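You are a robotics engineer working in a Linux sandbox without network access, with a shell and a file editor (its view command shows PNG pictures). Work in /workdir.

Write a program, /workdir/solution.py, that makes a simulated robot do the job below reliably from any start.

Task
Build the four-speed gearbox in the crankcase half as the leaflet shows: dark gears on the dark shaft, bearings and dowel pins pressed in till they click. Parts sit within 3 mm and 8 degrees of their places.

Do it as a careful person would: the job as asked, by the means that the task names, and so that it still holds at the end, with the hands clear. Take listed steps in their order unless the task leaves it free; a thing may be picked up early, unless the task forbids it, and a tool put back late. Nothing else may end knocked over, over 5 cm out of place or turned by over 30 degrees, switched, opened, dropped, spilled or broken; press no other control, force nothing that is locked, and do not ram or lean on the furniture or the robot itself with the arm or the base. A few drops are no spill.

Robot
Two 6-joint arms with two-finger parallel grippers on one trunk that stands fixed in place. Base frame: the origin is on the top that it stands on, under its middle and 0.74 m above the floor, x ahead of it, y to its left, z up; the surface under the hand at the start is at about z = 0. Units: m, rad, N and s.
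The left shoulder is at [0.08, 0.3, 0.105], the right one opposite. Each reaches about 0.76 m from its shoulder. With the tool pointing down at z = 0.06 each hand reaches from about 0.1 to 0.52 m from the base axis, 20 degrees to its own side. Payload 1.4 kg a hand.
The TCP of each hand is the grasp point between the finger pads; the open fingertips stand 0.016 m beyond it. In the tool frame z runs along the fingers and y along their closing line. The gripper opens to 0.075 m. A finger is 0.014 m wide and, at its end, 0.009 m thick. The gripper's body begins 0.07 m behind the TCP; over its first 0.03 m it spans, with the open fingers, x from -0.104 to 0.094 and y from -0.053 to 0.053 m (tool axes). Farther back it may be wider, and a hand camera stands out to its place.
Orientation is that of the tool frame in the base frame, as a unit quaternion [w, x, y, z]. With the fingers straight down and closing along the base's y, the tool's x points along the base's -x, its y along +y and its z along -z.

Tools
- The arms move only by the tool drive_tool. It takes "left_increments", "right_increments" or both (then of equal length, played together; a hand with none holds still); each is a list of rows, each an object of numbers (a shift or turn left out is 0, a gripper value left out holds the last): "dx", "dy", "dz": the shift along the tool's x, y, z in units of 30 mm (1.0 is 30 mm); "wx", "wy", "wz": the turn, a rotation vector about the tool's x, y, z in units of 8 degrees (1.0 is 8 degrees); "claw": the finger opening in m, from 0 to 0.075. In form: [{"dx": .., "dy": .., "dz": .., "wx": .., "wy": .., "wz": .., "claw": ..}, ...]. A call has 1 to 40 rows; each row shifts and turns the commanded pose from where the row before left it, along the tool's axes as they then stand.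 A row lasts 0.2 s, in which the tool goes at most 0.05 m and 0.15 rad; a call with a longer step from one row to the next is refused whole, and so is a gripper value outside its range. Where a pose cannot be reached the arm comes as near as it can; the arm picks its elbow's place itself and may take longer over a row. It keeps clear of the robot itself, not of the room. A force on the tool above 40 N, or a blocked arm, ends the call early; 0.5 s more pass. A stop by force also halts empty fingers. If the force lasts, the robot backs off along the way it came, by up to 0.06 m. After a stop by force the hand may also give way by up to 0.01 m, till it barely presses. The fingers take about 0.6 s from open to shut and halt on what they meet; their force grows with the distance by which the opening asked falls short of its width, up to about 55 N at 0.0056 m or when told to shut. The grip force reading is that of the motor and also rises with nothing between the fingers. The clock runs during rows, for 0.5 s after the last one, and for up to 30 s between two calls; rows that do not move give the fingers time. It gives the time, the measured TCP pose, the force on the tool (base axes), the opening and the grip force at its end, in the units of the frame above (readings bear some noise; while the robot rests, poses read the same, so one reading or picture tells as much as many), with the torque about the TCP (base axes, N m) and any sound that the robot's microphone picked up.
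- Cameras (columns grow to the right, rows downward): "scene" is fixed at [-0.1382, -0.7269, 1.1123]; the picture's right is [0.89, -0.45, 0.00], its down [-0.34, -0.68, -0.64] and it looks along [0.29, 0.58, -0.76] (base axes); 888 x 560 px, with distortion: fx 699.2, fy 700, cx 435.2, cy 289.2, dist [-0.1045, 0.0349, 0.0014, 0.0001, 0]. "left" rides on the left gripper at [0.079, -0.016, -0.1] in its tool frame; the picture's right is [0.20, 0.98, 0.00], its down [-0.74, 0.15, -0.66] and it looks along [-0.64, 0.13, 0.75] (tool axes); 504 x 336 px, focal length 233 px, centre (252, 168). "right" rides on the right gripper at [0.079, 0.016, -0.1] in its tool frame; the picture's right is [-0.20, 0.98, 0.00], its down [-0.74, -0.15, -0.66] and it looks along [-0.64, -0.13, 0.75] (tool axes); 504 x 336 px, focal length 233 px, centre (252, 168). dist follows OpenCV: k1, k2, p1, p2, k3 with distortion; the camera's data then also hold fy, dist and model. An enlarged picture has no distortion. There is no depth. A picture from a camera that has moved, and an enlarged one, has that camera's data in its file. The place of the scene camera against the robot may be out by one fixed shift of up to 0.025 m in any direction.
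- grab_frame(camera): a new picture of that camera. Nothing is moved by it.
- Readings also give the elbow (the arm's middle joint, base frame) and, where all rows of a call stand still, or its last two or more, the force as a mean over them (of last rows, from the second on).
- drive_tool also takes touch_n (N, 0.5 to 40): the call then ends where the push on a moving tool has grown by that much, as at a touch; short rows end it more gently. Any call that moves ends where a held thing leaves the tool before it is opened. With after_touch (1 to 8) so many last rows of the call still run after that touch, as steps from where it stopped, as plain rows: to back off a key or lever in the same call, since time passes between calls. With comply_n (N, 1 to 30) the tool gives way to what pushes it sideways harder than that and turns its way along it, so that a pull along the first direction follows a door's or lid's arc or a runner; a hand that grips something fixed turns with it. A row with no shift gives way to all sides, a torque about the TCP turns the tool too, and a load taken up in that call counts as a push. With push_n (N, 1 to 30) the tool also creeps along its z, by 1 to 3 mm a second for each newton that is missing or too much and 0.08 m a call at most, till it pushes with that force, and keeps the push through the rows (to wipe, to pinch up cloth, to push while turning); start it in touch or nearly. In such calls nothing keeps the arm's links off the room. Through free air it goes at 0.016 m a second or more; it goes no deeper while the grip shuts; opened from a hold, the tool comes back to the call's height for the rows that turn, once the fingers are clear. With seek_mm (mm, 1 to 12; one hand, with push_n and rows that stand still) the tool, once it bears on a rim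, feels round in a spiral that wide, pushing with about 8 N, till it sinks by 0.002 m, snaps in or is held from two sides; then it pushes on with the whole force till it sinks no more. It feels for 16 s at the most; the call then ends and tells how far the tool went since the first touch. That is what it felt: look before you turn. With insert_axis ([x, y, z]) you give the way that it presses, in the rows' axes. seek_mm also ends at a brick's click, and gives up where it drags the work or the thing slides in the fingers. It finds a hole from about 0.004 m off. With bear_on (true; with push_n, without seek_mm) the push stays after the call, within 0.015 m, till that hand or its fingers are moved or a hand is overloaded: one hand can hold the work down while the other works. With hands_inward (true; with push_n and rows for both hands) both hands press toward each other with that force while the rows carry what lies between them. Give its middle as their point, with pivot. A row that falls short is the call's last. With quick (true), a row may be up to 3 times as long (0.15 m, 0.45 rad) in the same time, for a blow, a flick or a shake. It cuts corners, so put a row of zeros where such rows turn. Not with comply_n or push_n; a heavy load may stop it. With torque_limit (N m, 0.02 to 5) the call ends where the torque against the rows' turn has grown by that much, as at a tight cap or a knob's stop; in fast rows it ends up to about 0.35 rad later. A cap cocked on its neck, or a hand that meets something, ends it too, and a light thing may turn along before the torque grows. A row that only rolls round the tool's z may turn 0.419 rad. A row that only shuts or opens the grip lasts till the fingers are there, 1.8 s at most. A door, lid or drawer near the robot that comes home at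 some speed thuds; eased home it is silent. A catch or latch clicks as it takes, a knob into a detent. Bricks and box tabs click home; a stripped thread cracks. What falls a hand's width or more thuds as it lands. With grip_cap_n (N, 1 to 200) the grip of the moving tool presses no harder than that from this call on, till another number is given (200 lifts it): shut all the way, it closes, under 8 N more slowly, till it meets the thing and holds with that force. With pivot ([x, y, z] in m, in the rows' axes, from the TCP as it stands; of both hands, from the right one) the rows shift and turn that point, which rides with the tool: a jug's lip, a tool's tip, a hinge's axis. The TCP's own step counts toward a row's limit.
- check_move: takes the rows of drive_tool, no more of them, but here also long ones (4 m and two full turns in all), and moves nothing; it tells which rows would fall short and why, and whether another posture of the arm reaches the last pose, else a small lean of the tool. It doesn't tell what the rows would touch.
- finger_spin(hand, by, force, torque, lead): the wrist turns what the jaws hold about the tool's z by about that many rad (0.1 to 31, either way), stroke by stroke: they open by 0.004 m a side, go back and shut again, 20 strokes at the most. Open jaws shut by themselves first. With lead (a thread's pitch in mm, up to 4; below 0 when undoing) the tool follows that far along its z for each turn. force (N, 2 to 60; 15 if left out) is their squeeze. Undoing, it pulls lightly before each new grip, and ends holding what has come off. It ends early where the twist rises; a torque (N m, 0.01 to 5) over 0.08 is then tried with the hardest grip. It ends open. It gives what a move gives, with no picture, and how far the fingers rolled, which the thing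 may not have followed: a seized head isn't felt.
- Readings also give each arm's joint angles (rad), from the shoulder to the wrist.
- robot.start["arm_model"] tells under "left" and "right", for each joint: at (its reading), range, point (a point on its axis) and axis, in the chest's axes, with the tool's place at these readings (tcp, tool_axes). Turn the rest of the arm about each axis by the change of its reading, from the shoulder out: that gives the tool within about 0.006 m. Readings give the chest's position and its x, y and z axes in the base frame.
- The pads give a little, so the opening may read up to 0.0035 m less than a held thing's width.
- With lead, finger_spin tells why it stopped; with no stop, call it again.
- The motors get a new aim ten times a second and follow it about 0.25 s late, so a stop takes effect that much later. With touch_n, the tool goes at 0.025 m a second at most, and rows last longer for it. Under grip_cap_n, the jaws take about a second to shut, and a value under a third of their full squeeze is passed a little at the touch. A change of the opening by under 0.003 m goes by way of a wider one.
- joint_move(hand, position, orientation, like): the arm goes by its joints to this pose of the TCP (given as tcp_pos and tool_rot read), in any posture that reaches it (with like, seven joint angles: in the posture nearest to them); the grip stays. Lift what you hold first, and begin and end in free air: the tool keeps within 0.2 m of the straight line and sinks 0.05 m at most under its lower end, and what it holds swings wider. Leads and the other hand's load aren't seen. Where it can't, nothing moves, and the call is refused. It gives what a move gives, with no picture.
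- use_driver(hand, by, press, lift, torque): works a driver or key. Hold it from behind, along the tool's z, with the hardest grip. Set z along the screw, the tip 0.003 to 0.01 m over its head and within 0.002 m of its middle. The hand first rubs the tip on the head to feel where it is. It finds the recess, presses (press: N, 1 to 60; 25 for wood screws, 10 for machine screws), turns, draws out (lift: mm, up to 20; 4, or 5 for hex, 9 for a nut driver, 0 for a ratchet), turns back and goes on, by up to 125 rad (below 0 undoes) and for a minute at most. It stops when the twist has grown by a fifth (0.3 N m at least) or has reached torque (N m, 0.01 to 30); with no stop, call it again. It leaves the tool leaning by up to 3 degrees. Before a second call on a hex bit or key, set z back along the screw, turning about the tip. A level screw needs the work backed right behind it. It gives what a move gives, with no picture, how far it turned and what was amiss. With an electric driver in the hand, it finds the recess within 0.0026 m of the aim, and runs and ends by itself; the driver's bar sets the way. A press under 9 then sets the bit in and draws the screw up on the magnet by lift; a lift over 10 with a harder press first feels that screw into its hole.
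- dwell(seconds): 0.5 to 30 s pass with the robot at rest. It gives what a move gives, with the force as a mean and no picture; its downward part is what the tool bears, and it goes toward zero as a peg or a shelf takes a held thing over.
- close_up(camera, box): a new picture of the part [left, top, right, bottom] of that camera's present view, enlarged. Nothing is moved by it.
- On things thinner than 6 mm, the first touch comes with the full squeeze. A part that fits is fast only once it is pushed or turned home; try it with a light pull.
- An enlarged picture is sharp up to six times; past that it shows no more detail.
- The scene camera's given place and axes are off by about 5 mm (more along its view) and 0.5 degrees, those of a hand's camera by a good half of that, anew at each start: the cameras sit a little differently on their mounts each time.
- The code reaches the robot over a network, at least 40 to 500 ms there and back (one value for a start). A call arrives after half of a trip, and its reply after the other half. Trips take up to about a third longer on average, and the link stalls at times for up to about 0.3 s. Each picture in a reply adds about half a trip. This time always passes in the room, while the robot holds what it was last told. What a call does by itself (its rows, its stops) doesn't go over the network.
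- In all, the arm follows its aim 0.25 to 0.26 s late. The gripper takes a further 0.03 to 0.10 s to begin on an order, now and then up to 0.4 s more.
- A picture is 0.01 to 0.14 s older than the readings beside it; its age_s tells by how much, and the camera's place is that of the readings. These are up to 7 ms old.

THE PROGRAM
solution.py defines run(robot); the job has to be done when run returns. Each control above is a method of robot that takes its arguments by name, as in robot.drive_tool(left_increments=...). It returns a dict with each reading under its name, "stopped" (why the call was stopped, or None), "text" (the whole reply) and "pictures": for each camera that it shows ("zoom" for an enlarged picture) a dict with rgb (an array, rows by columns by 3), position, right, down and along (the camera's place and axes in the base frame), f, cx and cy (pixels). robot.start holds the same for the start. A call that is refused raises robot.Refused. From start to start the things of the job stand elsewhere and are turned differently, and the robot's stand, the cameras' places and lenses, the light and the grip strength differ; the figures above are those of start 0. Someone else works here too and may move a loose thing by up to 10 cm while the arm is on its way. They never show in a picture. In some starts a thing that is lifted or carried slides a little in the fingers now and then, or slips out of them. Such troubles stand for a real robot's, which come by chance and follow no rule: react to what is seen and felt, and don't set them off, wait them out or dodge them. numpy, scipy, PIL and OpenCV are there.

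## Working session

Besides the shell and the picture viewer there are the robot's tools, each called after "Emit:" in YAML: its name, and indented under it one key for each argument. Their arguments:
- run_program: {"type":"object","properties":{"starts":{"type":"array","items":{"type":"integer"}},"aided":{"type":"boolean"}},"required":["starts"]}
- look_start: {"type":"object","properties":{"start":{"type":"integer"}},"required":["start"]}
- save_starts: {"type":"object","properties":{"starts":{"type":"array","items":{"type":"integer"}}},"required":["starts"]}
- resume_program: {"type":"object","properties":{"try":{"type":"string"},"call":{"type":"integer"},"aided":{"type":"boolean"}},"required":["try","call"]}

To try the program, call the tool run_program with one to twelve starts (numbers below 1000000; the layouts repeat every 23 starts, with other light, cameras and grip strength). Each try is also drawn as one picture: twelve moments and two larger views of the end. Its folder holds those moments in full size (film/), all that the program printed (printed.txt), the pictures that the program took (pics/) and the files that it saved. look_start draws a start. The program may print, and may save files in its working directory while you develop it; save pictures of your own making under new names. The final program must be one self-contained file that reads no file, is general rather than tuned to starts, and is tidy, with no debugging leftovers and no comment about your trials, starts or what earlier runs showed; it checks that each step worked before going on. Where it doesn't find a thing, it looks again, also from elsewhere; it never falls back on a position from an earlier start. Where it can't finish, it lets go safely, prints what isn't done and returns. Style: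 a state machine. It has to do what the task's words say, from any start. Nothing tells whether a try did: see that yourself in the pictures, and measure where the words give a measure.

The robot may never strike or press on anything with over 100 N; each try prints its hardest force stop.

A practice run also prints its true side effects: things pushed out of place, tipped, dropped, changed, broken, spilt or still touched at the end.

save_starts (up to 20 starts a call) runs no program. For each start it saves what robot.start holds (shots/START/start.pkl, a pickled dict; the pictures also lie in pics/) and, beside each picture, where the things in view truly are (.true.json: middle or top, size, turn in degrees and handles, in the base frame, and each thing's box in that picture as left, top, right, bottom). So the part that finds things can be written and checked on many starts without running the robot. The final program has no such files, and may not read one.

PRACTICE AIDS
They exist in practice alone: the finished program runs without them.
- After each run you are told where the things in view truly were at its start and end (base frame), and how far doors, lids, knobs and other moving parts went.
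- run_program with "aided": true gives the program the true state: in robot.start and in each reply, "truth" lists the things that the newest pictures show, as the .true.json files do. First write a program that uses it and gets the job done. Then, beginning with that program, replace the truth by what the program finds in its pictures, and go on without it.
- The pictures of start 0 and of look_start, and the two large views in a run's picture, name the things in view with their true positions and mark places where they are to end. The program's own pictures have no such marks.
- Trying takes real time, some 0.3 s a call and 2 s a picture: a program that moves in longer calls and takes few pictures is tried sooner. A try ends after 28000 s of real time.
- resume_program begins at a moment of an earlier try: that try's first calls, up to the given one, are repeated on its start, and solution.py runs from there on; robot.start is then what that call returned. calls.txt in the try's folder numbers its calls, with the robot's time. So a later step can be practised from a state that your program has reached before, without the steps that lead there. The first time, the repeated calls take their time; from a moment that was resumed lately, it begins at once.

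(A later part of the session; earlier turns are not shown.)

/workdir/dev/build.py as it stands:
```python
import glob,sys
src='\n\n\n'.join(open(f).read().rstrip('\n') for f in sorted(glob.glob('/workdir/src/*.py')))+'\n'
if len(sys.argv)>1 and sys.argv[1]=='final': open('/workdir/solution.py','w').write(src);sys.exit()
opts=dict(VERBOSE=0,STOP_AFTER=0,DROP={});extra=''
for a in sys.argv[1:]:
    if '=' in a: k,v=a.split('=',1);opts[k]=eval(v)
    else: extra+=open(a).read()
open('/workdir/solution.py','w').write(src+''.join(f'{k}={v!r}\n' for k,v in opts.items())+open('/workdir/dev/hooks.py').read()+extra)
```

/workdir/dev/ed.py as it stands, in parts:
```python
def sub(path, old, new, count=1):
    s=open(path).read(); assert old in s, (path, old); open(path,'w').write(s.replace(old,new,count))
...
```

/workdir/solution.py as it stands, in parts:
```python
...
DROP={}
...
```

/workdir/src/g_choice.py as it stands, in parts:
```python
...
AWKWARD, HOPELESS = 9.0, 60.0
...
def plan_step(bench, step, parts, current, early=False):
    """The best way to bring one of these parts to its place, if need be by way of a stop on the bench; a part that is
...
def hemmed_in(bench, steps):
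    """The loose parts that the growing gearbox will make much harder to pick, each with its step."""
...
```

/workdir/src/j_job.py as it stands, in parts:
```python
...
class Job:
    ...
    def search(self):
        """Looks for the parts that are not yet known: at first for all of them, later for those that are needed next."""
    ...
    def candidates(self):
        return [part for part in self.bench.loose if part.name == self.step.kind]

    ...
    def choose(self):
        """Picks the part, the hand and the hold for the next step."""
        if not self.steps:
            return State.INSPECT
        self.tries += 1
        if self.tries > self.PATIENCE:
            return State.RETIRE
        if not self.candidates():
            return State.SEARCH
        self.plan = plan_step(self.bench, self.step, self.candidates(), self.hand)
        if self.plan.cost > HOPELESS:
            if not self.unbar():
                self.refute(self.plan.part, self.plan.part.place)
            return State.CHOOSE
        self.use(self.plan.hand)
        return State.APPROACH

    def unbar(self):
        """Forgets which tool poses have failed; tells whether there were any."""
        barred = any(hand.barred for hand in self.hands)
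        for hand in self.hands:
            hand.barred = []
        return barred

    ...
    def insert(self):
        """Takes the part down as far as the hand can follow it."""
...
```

```bash
cd /workdir; python3 - <<'E'
import sys;sys.path.insert(0,'dev')
from ed import *
sub('src/j_job.py','''        self.plan = plan_step(self.bench, self.step, self.candidates(), self.hand)
        if self.plan.cost''','''        self.plan = self.clearing() or plan_step(self.bench, self.step, self.candidates(), self.hand)
        if self.plan.cost''')
sub('src/j_job.py','''    def unbar(self):''','''    def clearing(self):
        """Before the first shaft goes in: a plan to move a loose part away that the gearbox would hem in, if any."""
        if self.step.kind == "main shaft" and self.tries < 5:
            for step, part in hemmed_in(self.bench, self.steps):
                plan = plan_step(self.bench, step, [part], self.hand, early=True)
                if plan.cost < HOPELESS:
                    return plan
        return None

    def unbar(self):''')
E
cat dev/hooks.py; cat src/h_search.py
```

```text
# ======== development hooks
import os, time, pickle, traceback, json
np.set_printoptions(precision=1, suppress=True, linewidth=200)
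_log = open("log.txt", "w")
_now = {"t": 0.0, "pic": 0, "truth": None, "depth": 0, "job": None, "call": 0, "seen": {}}
os.makedirs("ov", exist_ok=True)
def L(*a):
    print(f"{_now['call']:4d} {_now['t']:6.1f}", *a, file=_log, flush=True)
def mm(v): return np.round(np.asarray(v) * 1000, 1)
def dg(v): return np.round(np.degrees(v), 1)
TRUE={'shaft bearing':'bearing','dark main shaft':'main shaft','bright counter shaft':'counter shaft','kick starter shaft':'kick shaft','white-ringed bright gear':'white bright gear',
'red-ringed bright gear':'red bright gear','red-ringed dark gear':'red dark gear','yellow-ringed bright gear':'yellow bright gear','yellow-ringed dark gear':'yellow dark gear',
'blue-ringed bright gear':'blue bright gear','blue-ringed dark gear':'blue dark gear'}
class Spy:
    def __init__(s, r):
        s.r = r; s.start = r.start; s.Refused = r.Refused; s.cmd = {h: s.P(r.start, h) for h in ("left", "right")}; s.rec = []
    def P(s, rep, h):
        w, x, y, z = rep[h + "_tool_rot"]; return pose(rep[h + "_tcp_pos"], Rotation.from_quat([x, y, z, w]).as_matrix())
    def __getattr__(s, name):
        def call(**k):
            try: rep = getattr(s.r, name)(**k)
            except s.r.Refused as e:
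                L("REFUSED", name, e); raise
            _now["call"] += 1
            if "time_s" in rep: _now["t"] = rep["time_s"]
            if rep.get("truth"):
                _now["truth"] = rep["truth"]
                for n_ in {TRUE.get(t["name"], t["name"]) for t in rep["truth"]}: _now["seen"][n_] = [t for t in rep["truth"] if TRUE.get(t["name"], t["name"]) == n_]
            _now["text"] = rep.get("text")
            if name == "joint_move": x = k["orientation"]; s.cmd[k["hand"]] = pose(k["position"], Rotation.from_quat(x[1:] + x[:1]).as_matrix())
            if name not in ("grab_frame", "close_up", "check_move", "joint_move"):
                h = "left" if "left_increments" in k or k.get("hand") == "left" else "right"
                for r_ in k.get(h + "_increments", []): s.cmd[h] = nudged(s.cmd[h], (np.array([r_.get(a, 0) for a in ("dx", "dy", "dz", "wx", "wy", "wz")]) * np.repeat([.03, 8 * DEG], 3)).round(4))
                s.rec.append((_now["call"], h, s.cmd[h], s.P(rep, h), rep[h + "_wrist_force"], rep[h + "_wrist_torque"], rep["stopped"]))
                opts = {a: b for a, b in k.items() if "increments" not in a}
                extra = {a: b for a, b in rep.items() if not a.startswith(("left", "right", "chest")) and a not in ("text", "pictures", "time_s", "truth", "stopped", "stops so far")}
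                if VERBOSE or rep["stopped"] or opts or extra:
                    L("    .", name[:5], h[0], len(k.get(h + "_increments", [])), opts or "", "p", mm(rep[h + "_tcp_pos"]), "F", np.array(rep[h + "_wrist_force"]), "w", mm(rep[h + "_gripper_width"]), rep[h + "_grasp_force"], rep["stopped"] or "", extra or "")
                if opts or rep["stopped"]: L("    TEXT", [l for l in rep["text"].split("\n") if not l.startswith(("left", "right", "chest", "time_s", "truth"))])
            return rep
        return call
def _name(shape):
    return next((n for n, k in KINDS.items() if k.shape is shape), type(shape).__name__)
def overlay(view, shape, frame, label):
    im = np.clip(view.rgb[..., ::-1], 0, 255).astype(np.uint8).copy()
    for u in view.project(apply(frame, visible_edges(view, shape, frame)[0])):
        if abs(u).max() < 5000: cv2.circle(im, (int(u[0] * 8), int(u[1] * 8)), 6, (255, 0, 255), -1, cv2.LINE_AA, 3)
    cv2.putText(im, label, (3, 28), 0, .45, (0, 255, 255), 1)
    cv2.imwrite(f"ov/{_now['call']:04d}_{_now['pic'] % 10}.jpg", im); _now["pic"] += 1
def _wrapfit(fn, which):
    def w(view, shape, frame, *a, **k):
        _now["depth"] += 1
        try: fit = fn(view, shape, frame, *a, **k)
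        finally: _now["depth"] -= 1
        if _now["depth"] == 0:
            v = view[0] if isinstance(view, list) else view
            t = twist_between(frame, fit.frame)
            L("  fit", _name(shape), f"q{fit.quality:.2f} n{fit.count}", "d", mm((fit.frame - frame)[:3, 3]), dg(t[3:]), "at", mm(fit.frame[:3, 3]), "z", dg(fit.frame[:2, 2]))
            overlay(v, shape, fit.frame, f"{_name(shape)} {fit.quality:.2f}")
        return fit
    return w
locate = _wrapfit(locate, 0); refine = _wrapfit(refine, 1)
def _quiet(fn):
    def w(*a, **k):
        _now["depth"] += 1
        try: return fn(*a, **k)
        finally: _now["depth"] -= 1
    return w
_detect = _quiet(detect); Lookout.find_case = _quiet(Lookout.find_case); Lookout.find_card = _quiet(Lookout.find_card)
def detect(look, view, region, bench, names, known, lost, hunted):
    c = _now["call"]; t = time.time(); r = _detect(look, view, region, bench, names, known, lost, hunted)
    L("  detect", c, len(names), f"{time.time() - t:.0f}s", "; ".join(f"{q.name}{'' if q.standing else ' LYING'}{' PROPPED' * q.propped} {mm(q.place[:2]).round()} {q.evidence:.0f}" for q in r))
    P = lambda parts: [(q.name, q.frame, q.evidence, q.brightness, q.propped) for q in parts]
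    pickle.dump((view.pose, region[0, 0], region[-1, -1], names, lost, P(bench.loose), P(bench.built), _now["truth"], _now["job"].hand and _now["job"].hand.tool), open(f"ov/{c:04d}_detect.pkl", "wb"))
    return r
_examine = examine
def examine(view, part):
    top = _now["depth"] == 0; r = _quiet(_examine)(view, part)
    if top: L("  rival", r.name, round(r.evidence), "own", round(_now["job"].plan.part.evidence))
    return r
_reaches = Arm.reaches
def reaches(self, frame):
    r = _reaches(self, frame)
    if not r: L("  REACH", _now["text"])
    return r
Arm.reaches = reaches
_centre = Arm.centre
def centre(self, point, target, height, tolerance, **k):
    c = _now["call"]; r = _centre(self, point, target, height, tolerance, **k); ch, w = self.fine_change(point, target)
    L("  centre", r, _now["call"] - c, mm((w * np.sign(ch))[[3, 4]]), "h", mm(apply(self.tool, point)[2] - target[2] - height)); _now["target"] = target; return r
Arm.centre = centre
_lower = Arm.lower
def lower(self, point, height, **k):
    _lower(self, point, height, **k); L("  lower", mm(apply(self.tool, point) - _now["target"]), "aim", mm(height - _now["target"][2]), "F", self.force)
Arm.lower = lower
_nudge = Arm.nudge
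def nudge(self, change, rows=1, free=True):
    q = self.joints; _nudge(self, change, rows, free)
    if free and VERBOSE: L("    nudge", mm(change[[1, 3, 4]]), "got", mm(self.joints - q), "sag", mm(self.sag), "band", mm(self.band))
Arm.nudge = nudge
_bear = Arm.bear
def bear(self, n): _bear(self, n); L("  bear", n, self.force, mm(self.tool[:3, 3]), self.clicked)
Arm.bear = bear
_line = Arm.line
def line(self, goal, *a, **k):
    _line(self, goal, *a, **k)
    if not k.get("free", True): L("  contact line miss", mm(apply(self.tool, TIP * UP) - apply(goal, TIP * UP)), "F", self.force)
Arm.line = line
_follow = Arm.follow
def follow(self, path, opening=None, rest=1, **k):
    n = 19 - len(_now["job"].steps)
    if rest == 2 and self.part is not None:
        if len(path) > 12: L("  route", len(path), np.round(apply(self.calibration.tool(path), self.carried[:3, 3])[::max(1, len(path) // 12), 2] * 1000).astype(int))
        if DROP.get(n, 0) >= 0.3:
            _follow(self, path[:int(DROP.pop(n) * len(path))]); L("  TEST DROP", mm(apply(self.tool, self.carried[:3, 3]))); self.grip(self.opening + 0.012); self.grip(0)
    _follow(self, path, opening, rest, **k)
Arm.follow = follow
def truth_near(name, place):
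    T = [t for t in _now["truth"] or [] if TRUE.get(t["name"], t["name"]) == name]
    if T:
        t = min(T, key=lambda t: np.linalg.norm(np.array(t["centre"][:2]) - place[:2]))
        return f"truth {mm(t['centre'])} tilt {t['tilt']} z {mm(t['foot_top_z'])}"
    return ""
def _wrapstate(name):
    fn = getattr(Job, name)
    def w(self):
        _now["job"] = self; n = 19 - len(self.steps)
        if name == "choose" and self.tries == 0: save_state(self)
        L(name.upper(), (self.step.kind, self.step.hole) if self.steps and name == "choose" else "")
        try:
            r = fn(self)
            if name == "grasp" and DROP.get(n, 1) < 0.3:
                h = self.hand; h.line(raised(h.tool, DROP.pop(n))); L("  TEST DROP"); h.grip(h.opening + 0.012); h.grip(0)
        except Exception as e:
            L("  EXC", repr(e), [f"{f.name}:{f.lineno}" for f in traceback.extract_tb(e.__traceback__)][1:]); raise
        p, h = self.plan, self.hand
        if name == "search" and self.lost and self.steps: L("  lost", self.step.kind, [f"{mm(t['centre'])} tilt {t['tilt']}" for t in _now["seen"].get(self.step.kind, [])])
        if name in ("survey", "search"):
            L("  case", mm(self.bench.case[:3, 3]) if self.bench.case is not None else None, "card", mm(self.bench.card[:3, 3]) if self.bench.card is not None else None, "missing", self.missing())
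            L("  ", "; ".join(f"{q.name}{'' if q.standing else ' LYING'}{' PROPPED' * q.propped} {mm(q.place[:2]).round()} {q.evidence:.0f}" for q in self.bench.loose))
        if name == "choose" and self.steps and p is not None and r is not State.SEARCH:
            L("  plan", p.hand.name, f"relay {mm(p.stop.place)} {p.stop.standing}" if p.stop else "", f"cost {p.cost:.1f} tilt {dg(np.arctan2(-p.hold[0, 2], -p.hold[2, 2]))} spin {dg(heading(p.spin[:2, 0]))} from {mm(p.part.place[:2])} {'' if p.part.standing else 'LYING'}")
        if name in ("grasp", "carry") and h.part is not None: L("  hold", mm(h.hold[:3, 3]), dg(h.hold[:2, 2]), "w", mm(h.opening), f"short {mm(self.short)} spin {dg(heading(self.goal[:2, 0]))}" if self.goal is not None else "")
        if name in ("enter", "insert"): L("  height", mm(self.height()))
        if name in ("approach", "check"): L("  ", truth_near(p.part.name, p.part.place))
        if name == "inspect" and self.askew: L("  askew", self.askew[1].name, mm(self.askew[0]))
        if STOP_AFTER and name == "check" and 19 - len(self.steps) >= STOP_AFTER: return State.RETIRE
        return r
    setattr(Job, name, w)
for _s in State:
    if _s is not State.DONE: _wrapstate(_s.name.lower())
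def save_state(job):
    n = 19 - len(job.steps)
    arms = [dict(values=a.calibration.values, covariance=a.calibration.covariance, learnt_at=a.calibration.learnt_at, mount=a.mount, stated=a.stated_mount, commanded=a.commanded, sag=a.sag, band=a.band) for a in job.hands]
    b = job.bench
    P = lambda parts: [(q.name, q.frame, q.evidence, q.brightness, q.propped) for q in parts]
    pickle.dump(dict(n=n, call=_now["call"], arms=arms, case=b.case, card=b.card, holder=b.holder, loose=P(b.loose), built=P(b.built), scene=job.lookout.whole.pose, arm=job.hand.name if job.hand else None), open(f"state{n:02d}.pkl", "wb"))
def run(robot):
    t0 = time.time(); job = Job(Spy(robot))
    import contextlib, io
    try:
        with contextlib.redirect_stdout(io.StringIO()) as out: job.run()
        L(out.getvalue()[:300])
    finally:
        pickle.dump(job.robot.rec, open("rec.pkl", "wb"))
        for a in job.hands: L("calib", a.name, mm(a.sag), mm(a.band), dg(a.calibration.values[:13]), mm(a.calibration.values[13:16]), dg(a.calibration.values[16:19]))
        print("left", len(job.steps), "t", _now["t"], "real", round(time.time() - t0))
# ---------------------------------------------------------------- finding parts

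GRID = 4 * MM
LEAST_EVIDENCE = {name: 12 if name == "dowel pin" else 35 for name in KINDS}
STANDING_SPREAD = [3 * MM, 3 * MM, 4 * MM, 0.6 * DEG, 0.6 * DEG, 1]
LYING_SPREAD = [4 * MM, 6 * MM, 8 * MM, 8 * DEG, 1 * DEG, 1]
FREE_SPREAD = [8 * MM, 8 * MM, 8 * MM, 15 * DEG, 15 * DEG, 1]


def tint_marks(view, kind, frame):
    """The points of a part at which the view should show a tint, in the part's frame, and that tint."""
    eye = apply(inverse(frame), view.eye)
    if not stands(frame) and (kind.tall or unit(eye)[2] < 0.3):
        return np.outer([0.2, 0.4, 0.6, 0.8], kind.shape.height * UP), TINTS[kind.flank]
    hidden = kind.shape.hides(kind.marks, eye, -0.3 * MM)
    return kind.marks if kind.tall or hidden.all() else kind.marks[~hidden], TINTS[kind.tint]


def tint_scores(view, kind, stance, places):
    """For parts in a stance at these places: is the kind's tint at its marks, and not beside its outline?"""
    shape, axis, feet = kind.shape, stance[:3, 2], places + stance[:3, 3]
    aside = unit(np.cross(feet - view.eye, axis))[:, None]
    away = np.cross(axis, aside)
    drums = shape.drums[:3] if kind.tall else shape.drums[-1:]
    beside = [(side * (radius + 5 * MM), 0, height) for radius, low, high in drums
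              for height in np.arange(high - 2 * MM, low, -25 * MM) for side in (-1, 1)]
    if stands(stance):
        beside += [(0, drums[0][0] + 6 * MM, shape.height), (0, -shape.radius - 6 * MM, 0)]
    else:
        beside += [(0, 0, shape.height + 9 * MM), (0, 0, -9 * MM)]
    beside = np.array(beside)
    outside = feet[:, None] + beside[:, :1] * aside + beside[:, 1:2] * away + beside[:, 2:] * axis
    marks, tint = tint_marks(view, kind, pose(places.mean(0)) @ stance)
    return view.tinted(places[:, None] + apply(stance, marks), tint).mean(1) * (1 - view.tinted(outside, tint).mean(1))


def outline_evidence(part, fit):
    """The length of outline that a fit explains. For a fallen part it counts only if edges of all directions agree."""
    length = max(fit.quality - 0.45, 0) * fit.count * part.shape.spacing / MM
    return length if part.tidy else length * np.interp(fit.weakest, [0.2, 0.5], [0, 0.8 if part.propped else 0.9])


def weigh(view, part, fit):
    """The evidence that a fit gives for a part: outline explained, as far as the tint agrees."""
    whole = len(part.shape.edges(apply(inverse(fit.frame), view.eye))[0])
    marks, tint = tint_marks(view, part.kind, fit.frame)
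    marks = apply(fit.frame, marks)
    marks = marks[view.sees(marks)]
    if fit.count < 0.55 * whole or not len(marks):
        return 0.0
    return outline_evidence(part, fit) * np.interp(view.tinted(marks[None], tint).mean(), [0.15, 0.25, 0.6], [0, 0.6, 1])


def convincing(part):
    return part.evidence > 2.5 * LEAST_EVIDENCE[part.name]


def slewed(part, angles):
    """The part's frame, turned on the bench about its middle."""
    return list(pose(part.place) @ about(2, np.array(angles)) @ pose(-part.place) @ part.frame)


def examine(view, part):
    """The part as the view shows it near where it is supposed to rest."""
    shape, frame = part.shape, part.frame
    if part.propped:
        fit = locate(view, shape, frame, FREE_SPREAD, 8 * MM, starts=variants(view, shape, frame, 8 * DEG, 0.04))
    elif part.standing:
        fit = locate(view, shape, frame, STANDING_SPREAD, 8 * MM, 2, level=True)
    else:
        fit = locate(view, shape, frame, LYING_SPREAD, 12 * MM, 3, True, slewed(part, np.arange(-8, 9, 2) * DEG))
    origin = fit.frame[:3, 3] if part.propped else view.on_plane(view.project(fit.frame[:3, 3]), frame[2, 3])
    brightness = np.median(sample(view.rgb, view.project(apply(fit.frame, part.kind.marks))[None]))
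    return replace(part, frame=part.resting(pose(origin, fit.frame[:3, :3])), evidence=weigh(view, part, fit),
                   brightness=float(brightness))


def grounded(view, part):
    """The part as it would rest on the bare bench, in the same line of sight."""
    rest = Part(part.name, np.eye(4)).resting(part.frame)
    middle = apply(rest, part.shape.middle)
    seen = view.on_plane(view.project(apply(part.frame, part.shape.middle)), middle[2])
    return Part(part.name, pose(seen - middle) @ rest)


def rivals(view, part, names):
    """What else a part might be: one on the bare bench, one that lies the other way round, or a ring or gear of much
    the same size."""
    others = [grounded(view, part)] if part.propped else []
    if part.kind.tall and not part.standing:
        ends_swapped = pose(part.shape.middle) @ about(0, np.pi) @ pose(-part.shape.middle)
        others.append(replace(part, frame=part.frame @ ends_swapped if part.propped else slewed(part, [np.pi])[0]))
    return others + [replace(part, name=name) for name in names if name != part.name and part.standing
                     and not (part.kind.tall or KINDS[name].tall) and abs(KINDS[name].shape.radius - part.shape.radius) < 5 * MM]


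def in_view(view, parts, count):
    """The likeliest of these parts that are not hidden."""
    return [part for part in distinct(parts, 0.3) if view.sees(apply(part.frame, [0.8 * part.shape.height * UP]))[0]][:count]


def tint_suspects(view, region, name, stances):
    """Where in a region (a grid of places on the bench) the tints suggest a part in one of these stances."""
    kind, shown = KINDS[name], view.contains(view.project(region + 0.02 * UP), -10)
    if not shown.any():
        return []
    scores = np.zeros((len(stances), *shown.shape), np.float32)
    for layer, stance in zip(scores, stances):
        layer[shown] = np.concatenate([tint_scores(view, kind, stance, places)
                                       for places in np.array_split(region[shown], min(4, shown.sum()))])
        layer[:] = 0.5 * layer + 0.5 * cv2.blur(layer, (3, 3))
    best = scores.max(0)
    peaks = np.argwhere((best >= cv2.dilate(best, np.ones((7, 7)))) & (best > 0.2))
    return in_view(view, [Part(name, pose(region[i, j]) @ stances[scores[:, i, j].argmax()], best[i, j]) for i, j in peaks], 7)


def outline_suspects(view, name, anchors, radius):
    """Where within a radius of these frames the edges suggest a part, the likeliest first."""
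    kind = KINDS[name]
    hits = [hit for anchor in anchors if view.contains(view.project(apply(anchor, kind.shape.middle)), -30)
            for hit in slide(view, kind.shape, anchor, radius, 2, level=True, whole=True)]
    hits.sort(key=lambda hit: -hit[0])
    return [Part(name, frame, score * (0.3 + tint_scores(view, kind, frame, np.zeros((1, 3)))[0])) for score, frame in hits[:150]]


def suspects(view, region, name, stances):
    anchors = [pose(place) @ stance for place in region[11::22, 11::22].reshape(-1, 3) for stance in stances]
    return distinct(tint_suspects(view, region, name, stances) + in_view(view, outline_suspects(view, name, anchors, 0.05), 3), 0.1)


def propped_suspects(view, region, name, bench):
    """Where the edges suggest a part that has come to rest in any pose on or against something."""
    shape, places = KINDS[name].shape, region[4::8, 4::8].reshape(-1, 3)
    central = np.linalg.norm(places - places.mean(0), axis=1) < 0.135
    places = places[central & (bench.room(places) < max(shape.radius, shape.height / 2))]
    places[:, 2] = bench.support(places, 5 * MM)
    step = 9 * DEG if shape.height > 0.05 else 22 * DEG
    turns = [about(2, yaw) @ about(1, tip) @ pose(-shape.middle) for tip in np.array([4, 25, 48, 70, 90]) * DEG
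             for yaw in np.arange(0, 2 * np.pi, step / np.sin(tip))]
    turns = [raised(turn, -np.min(part_balls(shape, turn) @ [0, 0, 1, -1])) for turn in turns]
    parts = outline_suspects(view, name, [pose(place) @ turn for place in places[places[:, 2] < 0.13] for turn in turns], 0.02)
    parts = [replace(part, propped=True) for part in parts if bench.bears(part)]
    fits = [refine(view, shape, part.frame, FREE_SPREAD, 5 * MM * view.scale(part.frame[:3, 3])) for part in parts]
    return in_view(view, [replace(part, frame=fit.frame, evidence=fit.weakest * fit.quality * np.sqrt(fit.count))
                          for part, fit in zip(parts, fits)], 6)


def detect(look, view, region, bench, names, known, lost, hunted):
    """The parts of these kinds that a view shows in a region, the doubtful ones checked by a closer look. A find may turn
    out to be of another known kind. The lost kinds may have fallen over, and the hunted ones onto something."""
    parts = [part for name in names for part in suspects(view, region, name, [pose(HOLDER_FOOT * UP * (name in IN_HOLDER))])]
    for name in lost.intersection(names):
        parts += suspects(view, region, name, about(2, np.arange(0, 360, 12) * DEG) @ KINDS[name].lying)
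        parts += suspects(view, region, name, [np.eye(4)]) if name in IN_HOLDER else []
    parts = [examine(view, part) for part in parts if part.name not in lost or bench.bears(part)]
    finds = confirmed(look, view, [replace(part, propped=part.name in lost and bench.props(part)) for part in parts], known)
    fresh = [find for find in finds if all(np.linalg.norm(find.place - part.place) > 0.015 for part in bench.loose)]
    for name in hunted.intersection(names).difference(find.name for find in fresh if convincing(find)):
        parts = [examine(view, part) for part in propped_suspects(view, region, name, bench)]
        finds += [find for find in confirmed(look, view, parts, []) if bench.bears(find)]
    return distinct(finds)


def confirmed(look, view, parts, known):
    """Those of these parts or of their rivals that hold up, where need be in an enlarged picture."""
    finds = []
    for part in distinct([part for part in parts if part.evidence > 0.4 * LEAST_EVIDENCE[part.name]])[:12]:
        sure = convincing(part) and part.tidy
        closer = view if sure else look(box(part.frame, part.shape.radius + 0.012, part.shape.height))
        finds += [examine(closer, other) for other in (part, *rivals(view, part, known))]
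    return distinct([find for find in finds if find.evidence > LEAST_EVIDENCE[find.name] * (1 if find.tidy else 1.3)])


def distinct(parts, share=1.0):
    """Of parts that claim the same place, the one with the most evidence; share scales the room that each takes."""
    parts = sorted(parts, key=lambda part: -part.evidence)
    places, radii, kept = np.array([part.place for part in parts]), np.array([part.shape.radius for part in parts]), []
    for index in range(len(parts)):
        if np.all(np.linalg.norm(places[kept] - places[index], axis=1) > share * (radii[kept] + radii[index])):
            kept.append(index)
    return [parts[index] for index in kept]


def paired(shafts):
    """The two shafts that stand side by side in their holder, the darker one as the main shaft."""
    pairs = [(a, b) for a in shafts for b in shafts
             if a.brightness < b.brightness and abs(np.linalg.norm(a.place - b.place) - HOLDER_PITCH) < 7 * MM]
    pair = max(pairs, key=lambda pair: pair[0].evidence * pair[1].evidence, default=())
    return [Part(name, shaft.frame, shaft.evidence, shaft.brightness) for name, shaft in zip(IN_HOLDER, pair)]


def grid(low, high):
    """Places on the bench between two corners."""
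    return np.stack(np.meshgrid(np.arange(low[0], high[0], GRID), np.arange(low[1], high[1], GRID), [0.0]), -1)[:, :, 0]


def box(frame, radius, height):
    return apply(frame, [(x, y, z) for x in (-radius, radius) for y in (-radius, radius) for z in (0, height)])


def beam(start, end, radius):
    return post(radius, np.linalg.norm(end - start) / MM), pose(start, swing(UP, unit(end - start)))


class Lookout:
    """The scene camera. The bench frame is its frame, levelled by the case."""
    CASE_SPREAD = [0.02, 0.02, 0.02, 1 * DEG, 1 * DEG, 0.1]
    CARD_SPREAD = [0.02, 0.02, 3 * MM, 0.6 * DEG, 1 * DEG, 2 * DEG]
    SPAN = 0.165

    def __init__(self, robot, bench):
        self.robot, self.bench = robot, bench
        self.whole = View(robot.start["pictures"]["scene"])

    def look(self, points=None):
        view = take_picture(self.robot, "scene", self.whole, points)
        view.pose = self.whole.pose
        view.blockers = [beam(np.zeros(3), UP, 30)]
        for arm in self.bench.arms:
            frames = links(arm.side, arm.joints)
            chain = [shoulder(arm.side) * [1, 1, 0]] + [frame[:3, 3] for frame in frames]
            view.blockers += [beam(start, end, 48) for start, end in zip(chain, chain[1:])]
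        return view

    def find_case(self):
        """Finds the case and levels the camera by it; tells whether it was seen."""
        view = self.look()
        anchors = [pose([x, y, 0]) @ about(2, yaw * DEG) for x in (0.28, 0.44) for y in np.arange(-0.56, 0.5, 0.16)
                   for yaw in range(-24, 25, 6)]
        anchors = [frame for frame in anchors if view.contains(view.project(frame[:3, 3]))]
        hits = sorted((hit for frame in anchors for hit in slide(view, CASE, frame, 0.09, 2, level=True)),
                      key=lambda hit: -hit[0])
        fits = [refine(view, CASE, frame, self.CASE_SPREAD, 2) for _, frame in hits[:10]]
        if not fits:
            return False
        frame = max(fits, key=lambda fit: (fit.quality - 0.45) * fit.count).frame
        fit = refine(self.look(box(frame @ pose(CASE.middle), 0.1, 0)), CASE, frame, self.CASE_SPREAD, 6)
        if fit.quality < 0.55 or fit.count < 300:
            return False
        self.bench.case = upright(raised(fit.frame, -fit.frame[2, 3]))
        self.whole.pose = self.bench.case @ inverse(fit.frame) @ self.whole.pose
        return True

    def find_card(self):
        """Finds the leaflet's card behind the case; tells whether it was seen."""
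        view = self.look()
        starts = [pose(self.bench.case[:3, 3] + [x, y, 0]) for x in (0.15, 0.185, 0.22) for y in np.linspace(-0.06, 0.06, 5)]
        hits = sorted((hit for frame in starts for hit in slide(view, CARD, frame, 0.025, 3, level=True)),
                      key=lambda hit: -hit[0])
        fits = [refine(view, CARD, frame, self.CARD_SPREAD, reach) for _, frame in hits[:10] for reach in (4, 8)]
        fit = max(fits, key=lambda fit: fit.quality, default=Fit(starts[0]))
        self.bench.card = upright(raised(fit.frame, -fit.frame[2, 3]))
        return fit.quality > 0.6

    def tiles(self):
        """The middles of enlarged views that cover the bench round the case."""
        middles = [np.array([x, self.bench.case[1, 3] + y, 0]) for x in (0.21, 0.51) for y in (-0.32, 0, 0.32)]
        return [middle for middle in middles if self.whole.contains(self.whole.project(box(pose(middle), 0.1, 0))).any()]
```

```bash
cd /workdir; python3 dev/build.py; (python3 dev/mock.py 22 > /tmp/m22.out 2>&1; python3 dev/mock.py 5 > /tmp/m5.out 2>&1; python3 dev/mock.py 19 > /tmp/m19.out 2>&1) & 
cd /workdir; grep -n "EXC\|detect\|SEARCH\|lost\|RECOVER" runs/020_start15/log.txt | cut -c1-220 | tail -60
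```

```text
8:  10   10.3   detect 10 15 178s shift drum [ 583. -582.] 136; main shaft [ 447. -465.] 126; counter shaft [ 444. -520.] 118; bearing [ 564. -684.] 107; bearing [ 342. -501.] 99
9:  12   10.3   detect 11 15 164s main shaft [ 447. -465.] 117; bearing [ 341. -500.] 98; spacer ring [ 435. -119.] 77; dowel pin [ 502. -221.] 38
10:  14   10.3   detect 13 15 148s blue bright gear [477. 112.] 226; white bright gear [ 432. -116.] 206; blue dark gear [457.   6.] 169; red dark gear [312. -11.] 149
322: 260  558.7   EXC Interrupted('stopped in row 3 (right hand): the held thing left the tool; the commanded pose is now the measured one') ['carry:2261', 'line:2616', 'line:976', 'follow:2626', 'follow:952', 'command:9
323: 260  558.7 RECOVER 
332: 272  575.4 SEARCH 
333: 274  580.3   detect 274 1 108s 
334: 279  644.4   detect 276 1 93s 
335: 281  650.9   detect 281 1 62s 
336: 283  684.1   detect 283 1 94s 
337: 285  717.4   detect 285 1 91s 
338: 287  752.1   detect 287 1 74s 
339: 289  787.8   detect 289 1 26s 
340: 290  787.8   detect 290 1 17s 
341: 291  787.8   detect 291 1 27s 
342: 292  787.8   detect 292 1 26s 
343: 293  787.8   detect 293 1 16s 
344: 294  787.8   detect 294 1 32s 
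345: 297  864.9   detect 297 1 25s 
346: 298  864.9   detect 298 1 26s 
347: 299  864.9   detect 299 1 20s 
348: 300  864.9   detect 300 1 14s 
349: 301  864.9   detect 301 1 20s 
350: 302  864.9   detect 302 1 25s 
351: 305  941.9   detect 305 1 38s 
352: 306  941.9   detect 306 1 28s 
353: 307  941.9   detect 307 1 14s 
354: 308  941.9   detect 308 1 17s 
355: 309  941.9   detect 309 1 35s 
356: 311  941.9   detect 310 1 48s 
357: 313 1017.8   detect 313 1 21s 
358: 315 1031.0   detect 315 1 10s 
359: 317 1044.4   detect 317 1 68s 
363: 325 1091.9   detect 325 1 22s 
364: 328 1114.9   detect 328 1 18s 
365: 330 1132.2   detect 330 1 12s 
366: 332 1144.3   detect 332 1 46s 
367: 334 1176.8   detect 334 1 45s 
368: 336 1211.1   detect 336 1 14s 
369: 338 1228.3   detect 338 1 33s 
370: 340 1257.1   detect 340 1 50s 
371: 342 1290.0   detect 342 1 13s 
372: 344 1303.7   detect 344 1 22s 
373: 346 1319.1   detect 346 1 27s 
374: 348 1339.3   detect 348 1 10s 
375: 350 1350.1   detect 350 1 27s 
376: 352 1366.9   detect 352 1 10s 
377: 354 1377.2   detect 354 1 22s 
378: 356 1391.6   detect 356 1 42s 
379: 358 1424.1   detect 358 1 52s 
380: 360 1457.8   detect 360 1 18s 
381: 362 1470.9   detect 362 1 17s 
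382: 364 1487.4   detect 364 1 39s 
383: 366 1520.5   detect 366 1 10s 
384: 368 1533.3   detect 368 1 10s 
385: 370 1547.2   detect 370 1 6s 
386: 372 1556.3   detect 372 1 44s 
387: 374 1590.8   detect 374 1 16s 
388: 376 1605.0   detect 376 1 41s 
389: 376 1605.0   lost red bright gear []
```

```bash
cd /workdir; sed -n 300,333p runs/020_start15/log.txt | cut -c1-200; cd dev; cat pv.py; python3 pv.py 020_start15 274 276 281 283 285 287
```

```text
 244  528.5 CHOOSE ('red bright gear', 'counter')
 244  528.5   plan right  cost 7.1 tilt 10.0 spin 48.0 from [ 184.  -106.8] 
 244  528.5 APPROACH 
 247  538.6   fit red bright gear q0.78 n316 d [-0.4  3.1  1.6] [ 0.1 -0.1 10.2] at [ 183.6 -103.6    1.6] z [-0.  -0.1]
 247  538.6   rival blue dark gear 0 own 206
 247  538.6   rival yellow bright gear 0 own 206
 248  538.6    
 248  538.6 GRASP 
 249  541.2   centre True 0 [-0.7 -1.1] h 0.0
 251  542.5   fit red bright gear q0.84 n308 d [-0.3  1.   0.2] [0.2 0.1 0.1] at [ 183.4 -103.3    0.2] z [ 0.2 -0.2]
 253  545.2   centre True 2 [ 0.3 -0.1] h 0.4
 256  548.3   fit red bright gear q0.77 n282 d [0.4 0.3 0.4] [ 0.3  0.  -0.1] at [ 184.4 -103.1   23.4] z [-0.1 -0.5]
 256  548.3   hold [ 1.6 -0.2 20.3] [-9.6  0.4] w 48.8 
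 256  548.3 CARRY 
 256  548.3   route 24 [ 30  30  31  31  31  35  57  81 130 151 151 154]
 258  555.3   fit Case q0.78 n323 d [0.8 0.1 0.1] [-0.3  0.1 -0.1] at [ 358.9 -306.3    0.1] z [0.1 0.3]
 259  555.3   fit red bright gear q0.78 n282 d [ 0.1  0.1 -0.1] [-0.  -0.1  0. ] at [ 365.2 -288.5  143.9] z [0.  0.1]
 259  555.3   fit counter shaft q0.64 n110 d [-0.1  0.1  0. ] [-0.2  0.  -5.7] at [ 358.  -306.3   26. ] z [-0.3  0.6]
 259  555.3   fit counter shaft q0.10 n118 d [ 0. -0. -0.] [-0.5  0.2 -1.1] at [ 358.1 -306.4   26. ] z [ 4.4 -3. ]
 259  555.3   fit counter shaft q0.11 n119 d [ 0. -0.  0.] [ 2.1  1.1 -9.9] at [ 358.1 -306.4   26. ] z [ 4.7 -2.4]
 260  558.7     . drive r 3  p [ 362.6 -295.4  162.5] F [0.3 0.  0.1] w 0.0 41.6 stopped in row 3 (right hand): the held thing left the tool; the commanded pose is now the measured one {'stopped in ro
 260  558.7     TEXT ['stopped in row 3 (right hand): the held thing left the tool; the commanded pose is now the measured one']
 260  558.7   EXC Interrupted('stopped in row 3 (right hand): the held thing left the tool; the commanded pose is now the measured one') ['carry:2261', 'line:2616', 'line:976', 'follow:2626', 'follow:
 260  558.7 RECOVER 
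 264  563.4 CHECK 
 265  563.4   fit Case q0.80 n392 d [-0.4  0.4 -0.3] [-0.3  0.   0.1] at [ 357.7 -306.    -0.3] z [0.  0.3]
 266  563.4   fit red bright gear q0.39 n198 d [  0.2   0.1 -12.3] [-2.  -1.4 11.1] at [ 358.3 -306.3   37.7] z [-2.3 -0.6]
 268  569.2   fit Case q0.81 n310 d [-0.4 -2.2 -0.6] [-0.4 -0.1  0. ] at [ 357.7 -308.6   -0.6] z [-0.1  0.4]
 269  569.2   fit red bright gear q0.24 n239 d [-0.1 -0.2 -9.5] [-1.  -0.8  1.2] at [ 358.  -306.6   40.5] z [-1.3 -0.3]
 271  575.4   fit Case q0.76 n451 d [ 2.   2.4 -0.3] [ 0.3 -0.4 -0. ] at [ 360.1 -304.1   -0.3] z [-0.4 -0.3]
 272  575.4   fit red bright gear q0.28 n207 d [ -2.5  -2.1 -11.6] [ 0.2 -0.3  5.5] at [ 355.6 -308.5   38.4] z [ 0.1 -0.4]
 272  575.4    
 272  575.4 SEARCH 
 274  580.3   detect 274 1 108s 
from st import *
run=sys.argv[1];ims=[]
for c in sys.argv[2:]:
    im=cv2.resize(cv2.imread(pic_of(run,int(c))+'.png'),(600,400));cv2.putText(im,c,(3,14),0,.5,(0,255,0),1);ims.append(im)
mont(ims,min(3,len(ims)),'/workdir/dev/a.png')
```

View /workdir/dev/a.png

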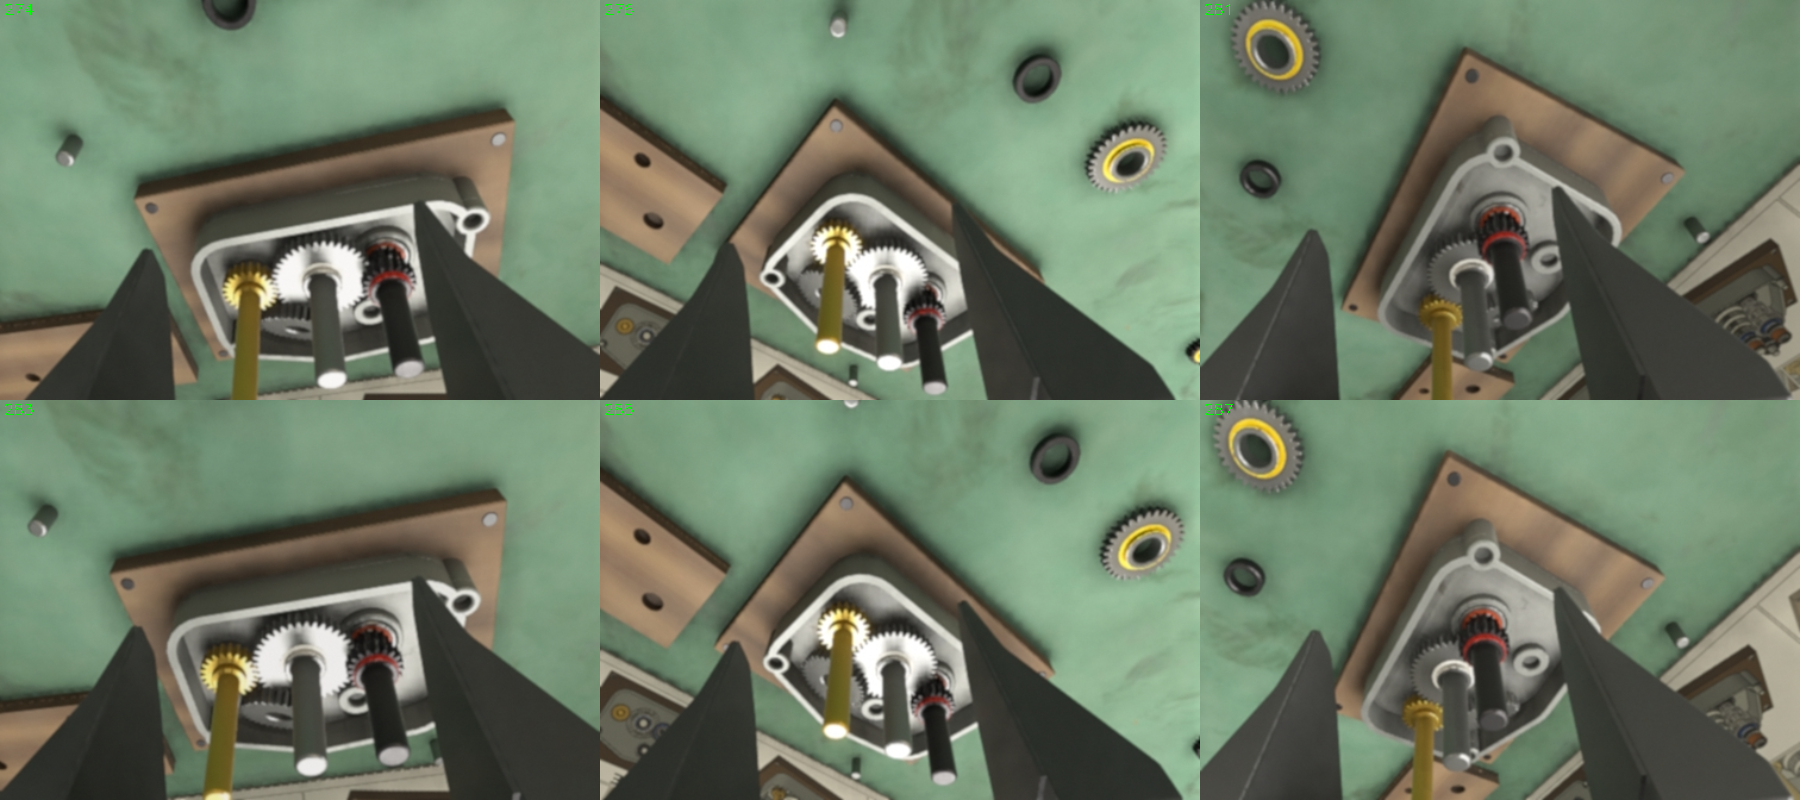

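```bash
cd /workdir; cat > dev/slips.py <<'E'
import glob,re,sys
for f in sorted(glob.glob('/workdir/runs/*/log.txt')):
    r=f.split('/')[3]
    if int(r[:3])<int(sys.argv[1]): continue
    L=open(f).read().split('\n');step=state=None;t0=0
    for i,l in enumerate(L):
        w=l.split()
        if len(w)>2 and w[2].isupper() and w[2].isalpha() or len(w)>2 and w[2]=='SET_DOWN':
            if w[2] not in('RECOVER','TEXT','EXC','TEST','REACH','REFUSED'): state=w[2]
            if w[2]=='CHOOSE': step=l.split('CHOOSE')[1].strip()
        if 'EXC' in l and ('held thing left' in l or 'slipped out' in l):
            test=any('TEST DROP' in x for x in L[max(0,i-8):i+1])
            p=[re.search(r'p (\[.*?\])',x).group(1) for x in L[max(0,i-3):i] if re.search(r' p (\[.*?\])',x)]
            nxt=next((x for x in L[i:] if 'CHOOSE' in x and x.split('CHOOSE')[1].strip()!=step),None)
            where=re.findall(r"'(\w+):\d+'",l)[:2]
            if not test: print(r,w[0],w[1],step,where,p[-1:] ,'->', (nxt.split()[0:2] if nxt else 'NEVER'))
E
python3 dev/slips.py 1; cat /tmp/m22.out | tail -5
```

```text
010_start2 195 326.5 ('white bright gear', 'counter') ['carry', 'travel'] ['[ 280.3 -133.3  187.1]'] -> NEVER
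012_start0 398 663.6 ('yellow dark gear', 'main') ['carry', 'travel'] ['[333.6 396.7 183.9]'] -> ['447', '740.9']
012_start0 413 687.9 ('yellow dark gear', 'main') ['carry', 'travel'] ['[322.9 435.8 182.5]'] -> ['447', '740.9']
012_start4 311 585.1 ('red bright gear', 'counter') ['grasp', 'line'] ['[214.9 241.5  45.2]'] -> ['342', '640.2']
012_start4 602 1123.3 ('shift drum', 'drum') ['carry', 'travel'] ['[202.2 -71.6 247.2]'] -> NEVER
014_start1 84 270.0 ('bearing', 'main') ['carry', 'travel'] ['[268.8 218.1 163.7]'] -> ['163', '404.6']
014_start11 65 244.9 ('bearing', 'main') ['carry', 'travel'] ['[ 359.5 -356.4  132.6]'] -> ['106', '303.4']
014_start2 363 629.1 ('blue dark gear', 'main') ['grasp', 'rise'] ['[ 221.2 -165.9   42.9]'] -> ['398', '679.2']
014_start6 291 523.3 ('yellow bright gear', 'counter') ['carry', 'travel'] ['[ 406.8 -145.6  156. ]'] -> ['327', '577.5']
014_start6 464 785.1 ('bronze bush', 'main') ['carry', 'travel'] ['[ 346.8 -544.1  183.2]'] -> ['495', '829.5']
015_start11 105 318.2 ('bearing', 'counter') ['carry', 'travel'] ['[ 189.9 -406.2  135. ]'] -> ['149', '400.1']
015_start11 548 1079.5 ('bronze bush', 'main') ['grasp', 'rise'] [] -> ['585', '1136.0']
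020_start15 260 558.7 ('red bright gear', 'counter') ['carry', 'line'] ['[ 362.6 -295.4  162.5]'] -> NEVER
020_start19 408 827.1 ('yellow bright gear', 'counter') ['carry', 'travel'] ['[452.8 222.7 104.2]'] -> ['443', '892.6']
020_start19 545 1075.2 ('spacer ring', 'counter') ['grasp', 'rise'] [] -> ['587', '1177.5']
020_start21 136 484.7 ('bearing', 'counter') ['carry', 'travel'] ['[ 304.9 -233.1   73.5]'] -> ['179', '585.4']
020_start21 418 972.2 ('yellow bright gear', 'counter') ['carry', 'travel'] ['[309.4 231.2 103.5]'] -> ['454', '1047.2']
020_start28 323 729.0 ('yellow dark gear', 'main') ['carry', 'travel'] ['[285.1 442.   45.4]'] -> ['368', '810.3']
                            ~~~~^^^^^^^^^^^^^^^^^^^^^^^^^^^^^^^^^^^^^^^^^^^^^^^^^^^^^^^^^^^^^^^^^^^^^^^^^^^^^^^^^
  File "/workdir/src/a_geometry.py", line 30, in pose
    result[:3, :3], result[:3, 3] = axes, position
                    ~~~~~~^^^^^^^
ValueError: could not broadcast input array from shape (8,3) into shape (3,)
```

```bash
cd /workdir; pkill -f mock.py; sleep 1; pkill -f mock.py; sleep 1;  pkill -f mock.py; cat src/a_geometry.py | sed -n 17,102p; tail -20 /tmp/m22.out | cut -c1-160
```

```text
# ---------------------------------------------------------------- poses

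def rotation(vector):
    return cv2.Rodrigues(np.array(vector, float))[0]


def rotation_vector(matrix):
    return Rotation.from_matrix(matrix).as_rotvec()


def pose(position=(0, 0, 0), axes=np.eye(3)):
    result = np.eye(4)
    result[:3, :3], result[:3, 3] = axes, position
    return result


def about(axis, angles):
    """Frames turned about x, y or z (axis 0, 1 or 2), one for each angle."""
    frames = np.tile(np.eye(4), np.shape(angles) + (1, 1))
    i, j = (axis + 1) % 3, (axis + 2) % 3
    frames[..., i, i] = frames[..., j, j] = np.cos(angles)
    frames[..., j, i], frames[..., i, j] = np.sin(angles), -np.sin(angles)
    return frames


def raised(frames, heights):
    """The frames moved straight up, by one height or by one each."""
    return frames + np.multiply.outer(heights, pose(UP) - np.eye(4))


def inverse(frames):
    return np.linalg.inv(frames)


def apply(frames, points):
    points = np.asarray(points, float)
    shift = frames[..., :3, 3] if points.ndim == 1 else frames[..., None, :3, 3]
    return points @ np.swapaxes(frames[..., :3, :3], -1, -2) + shift


def nudged(frame, twist):
    """The frame shifted and turned along its own axes."""
    return frame @ pose(twist[:3], rotation(twist[3:]))


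def twist_between(start, end):
    step = inverse(start) @ end
    return np.r_[step[:3, 3], rotation_vector(step[:3, :3])]


def unit(vectors):
    return vectors / np.maximum(np.linalg.norm(vectors, axis=-1, keepdims=True), 1e-12)


def swing(start, end):
    """The shortest rotation that takes one direction into another."""
    axis = np.cross(start, end)
    return rotation(unit(axis) * np.arctan2(np.linalg.norm(axis), start @ end))


def lean(frame):
    """The angle between a frame's z and the vertical."""
    return np.arccos(np.clip(frame[2, 2], -1, 1))


def upright(frame):
    """The frame with its z swung into the vertical."""
    return pose(frame[:3, 3], swing(frame[:3, 2], UP) @ frame[:3, :3])


def squared(frame, side):
    """The frame spun about its z till its y points as nearly as it can along a direction."""
    x, y = side @ frame[:3, :2]
    return frame @ about(2, np.arctan2(-x, y))


def heading(vector):
    return np.arctan2(vector[1], vector[0])


def between(start, end, shares):
    """Frames along the straight way from one frame to another."""
    twist = twist_between(start, end)
    return np.array([nudged(start, share * twist) for share in shares])
                    ~~~~^^^^^^^^^^^^^^^^^^^^^^^^^^^^^^^^^^^^^^^^^^^
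  File "/workdir/src/f_planner.py", line 245, in ways
    yield high_way(arm, ends, goal, pivot, height + hang, radius)
          ~~~~~~~~^^^^^^^^^^^^^^^^^^^^^^^^^^^^^^^^^^^^^^^^^^^^^^^
  File "/workdir/src/f_planner.py", line 200, in high_way
    up, down = (ascent(arm, frame, height, pivot) for frame in ends)
    ^^^^^^^^
  File "/workdir/src/f_planner.py", line 200, in <genexpr>
    up, down = (ascent(arm, frame, height, pivot) for frame in ends)
                ~~~~~~^^^^^^^^^^^^^^^^^^^^^^^^^^^
  File "/workdir/src/f_planner.py", line 182, in ascent
    return [aloft(arm, frame, level, pivot=pivot) for level in np.linspace(start, max(height, start), 6)[1:]]
            ~~~~~^^^^^^^^^^^^^^^^^^^^^^^^^^^^^^^^
  File "/workdir/src/f_planner.py", line 174, in aloft
    joints = arm.joints_for(pose(np.outer(np.linspace(0, min(0.6 * (place - point)[2], 0.05), 8), unit(outward))) @ frame)
                            ~~~~^^^^^^^^^^^^^^^^^^^^^^^^^^^^^^^^^^^^^^^^^^^^^^^^^^^^^^^^^^^^^^^^^^^^^^^^^^^^^^^^^
  File "/workdir/src/a_geometry.py", line 30, in pose
    result[:3, :3], result[:3, 3] = axes, position
                    ~~~~~~^^^^^^^
ValueError: could not broadcast input array from shape (8,3) into shape (3,)
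```

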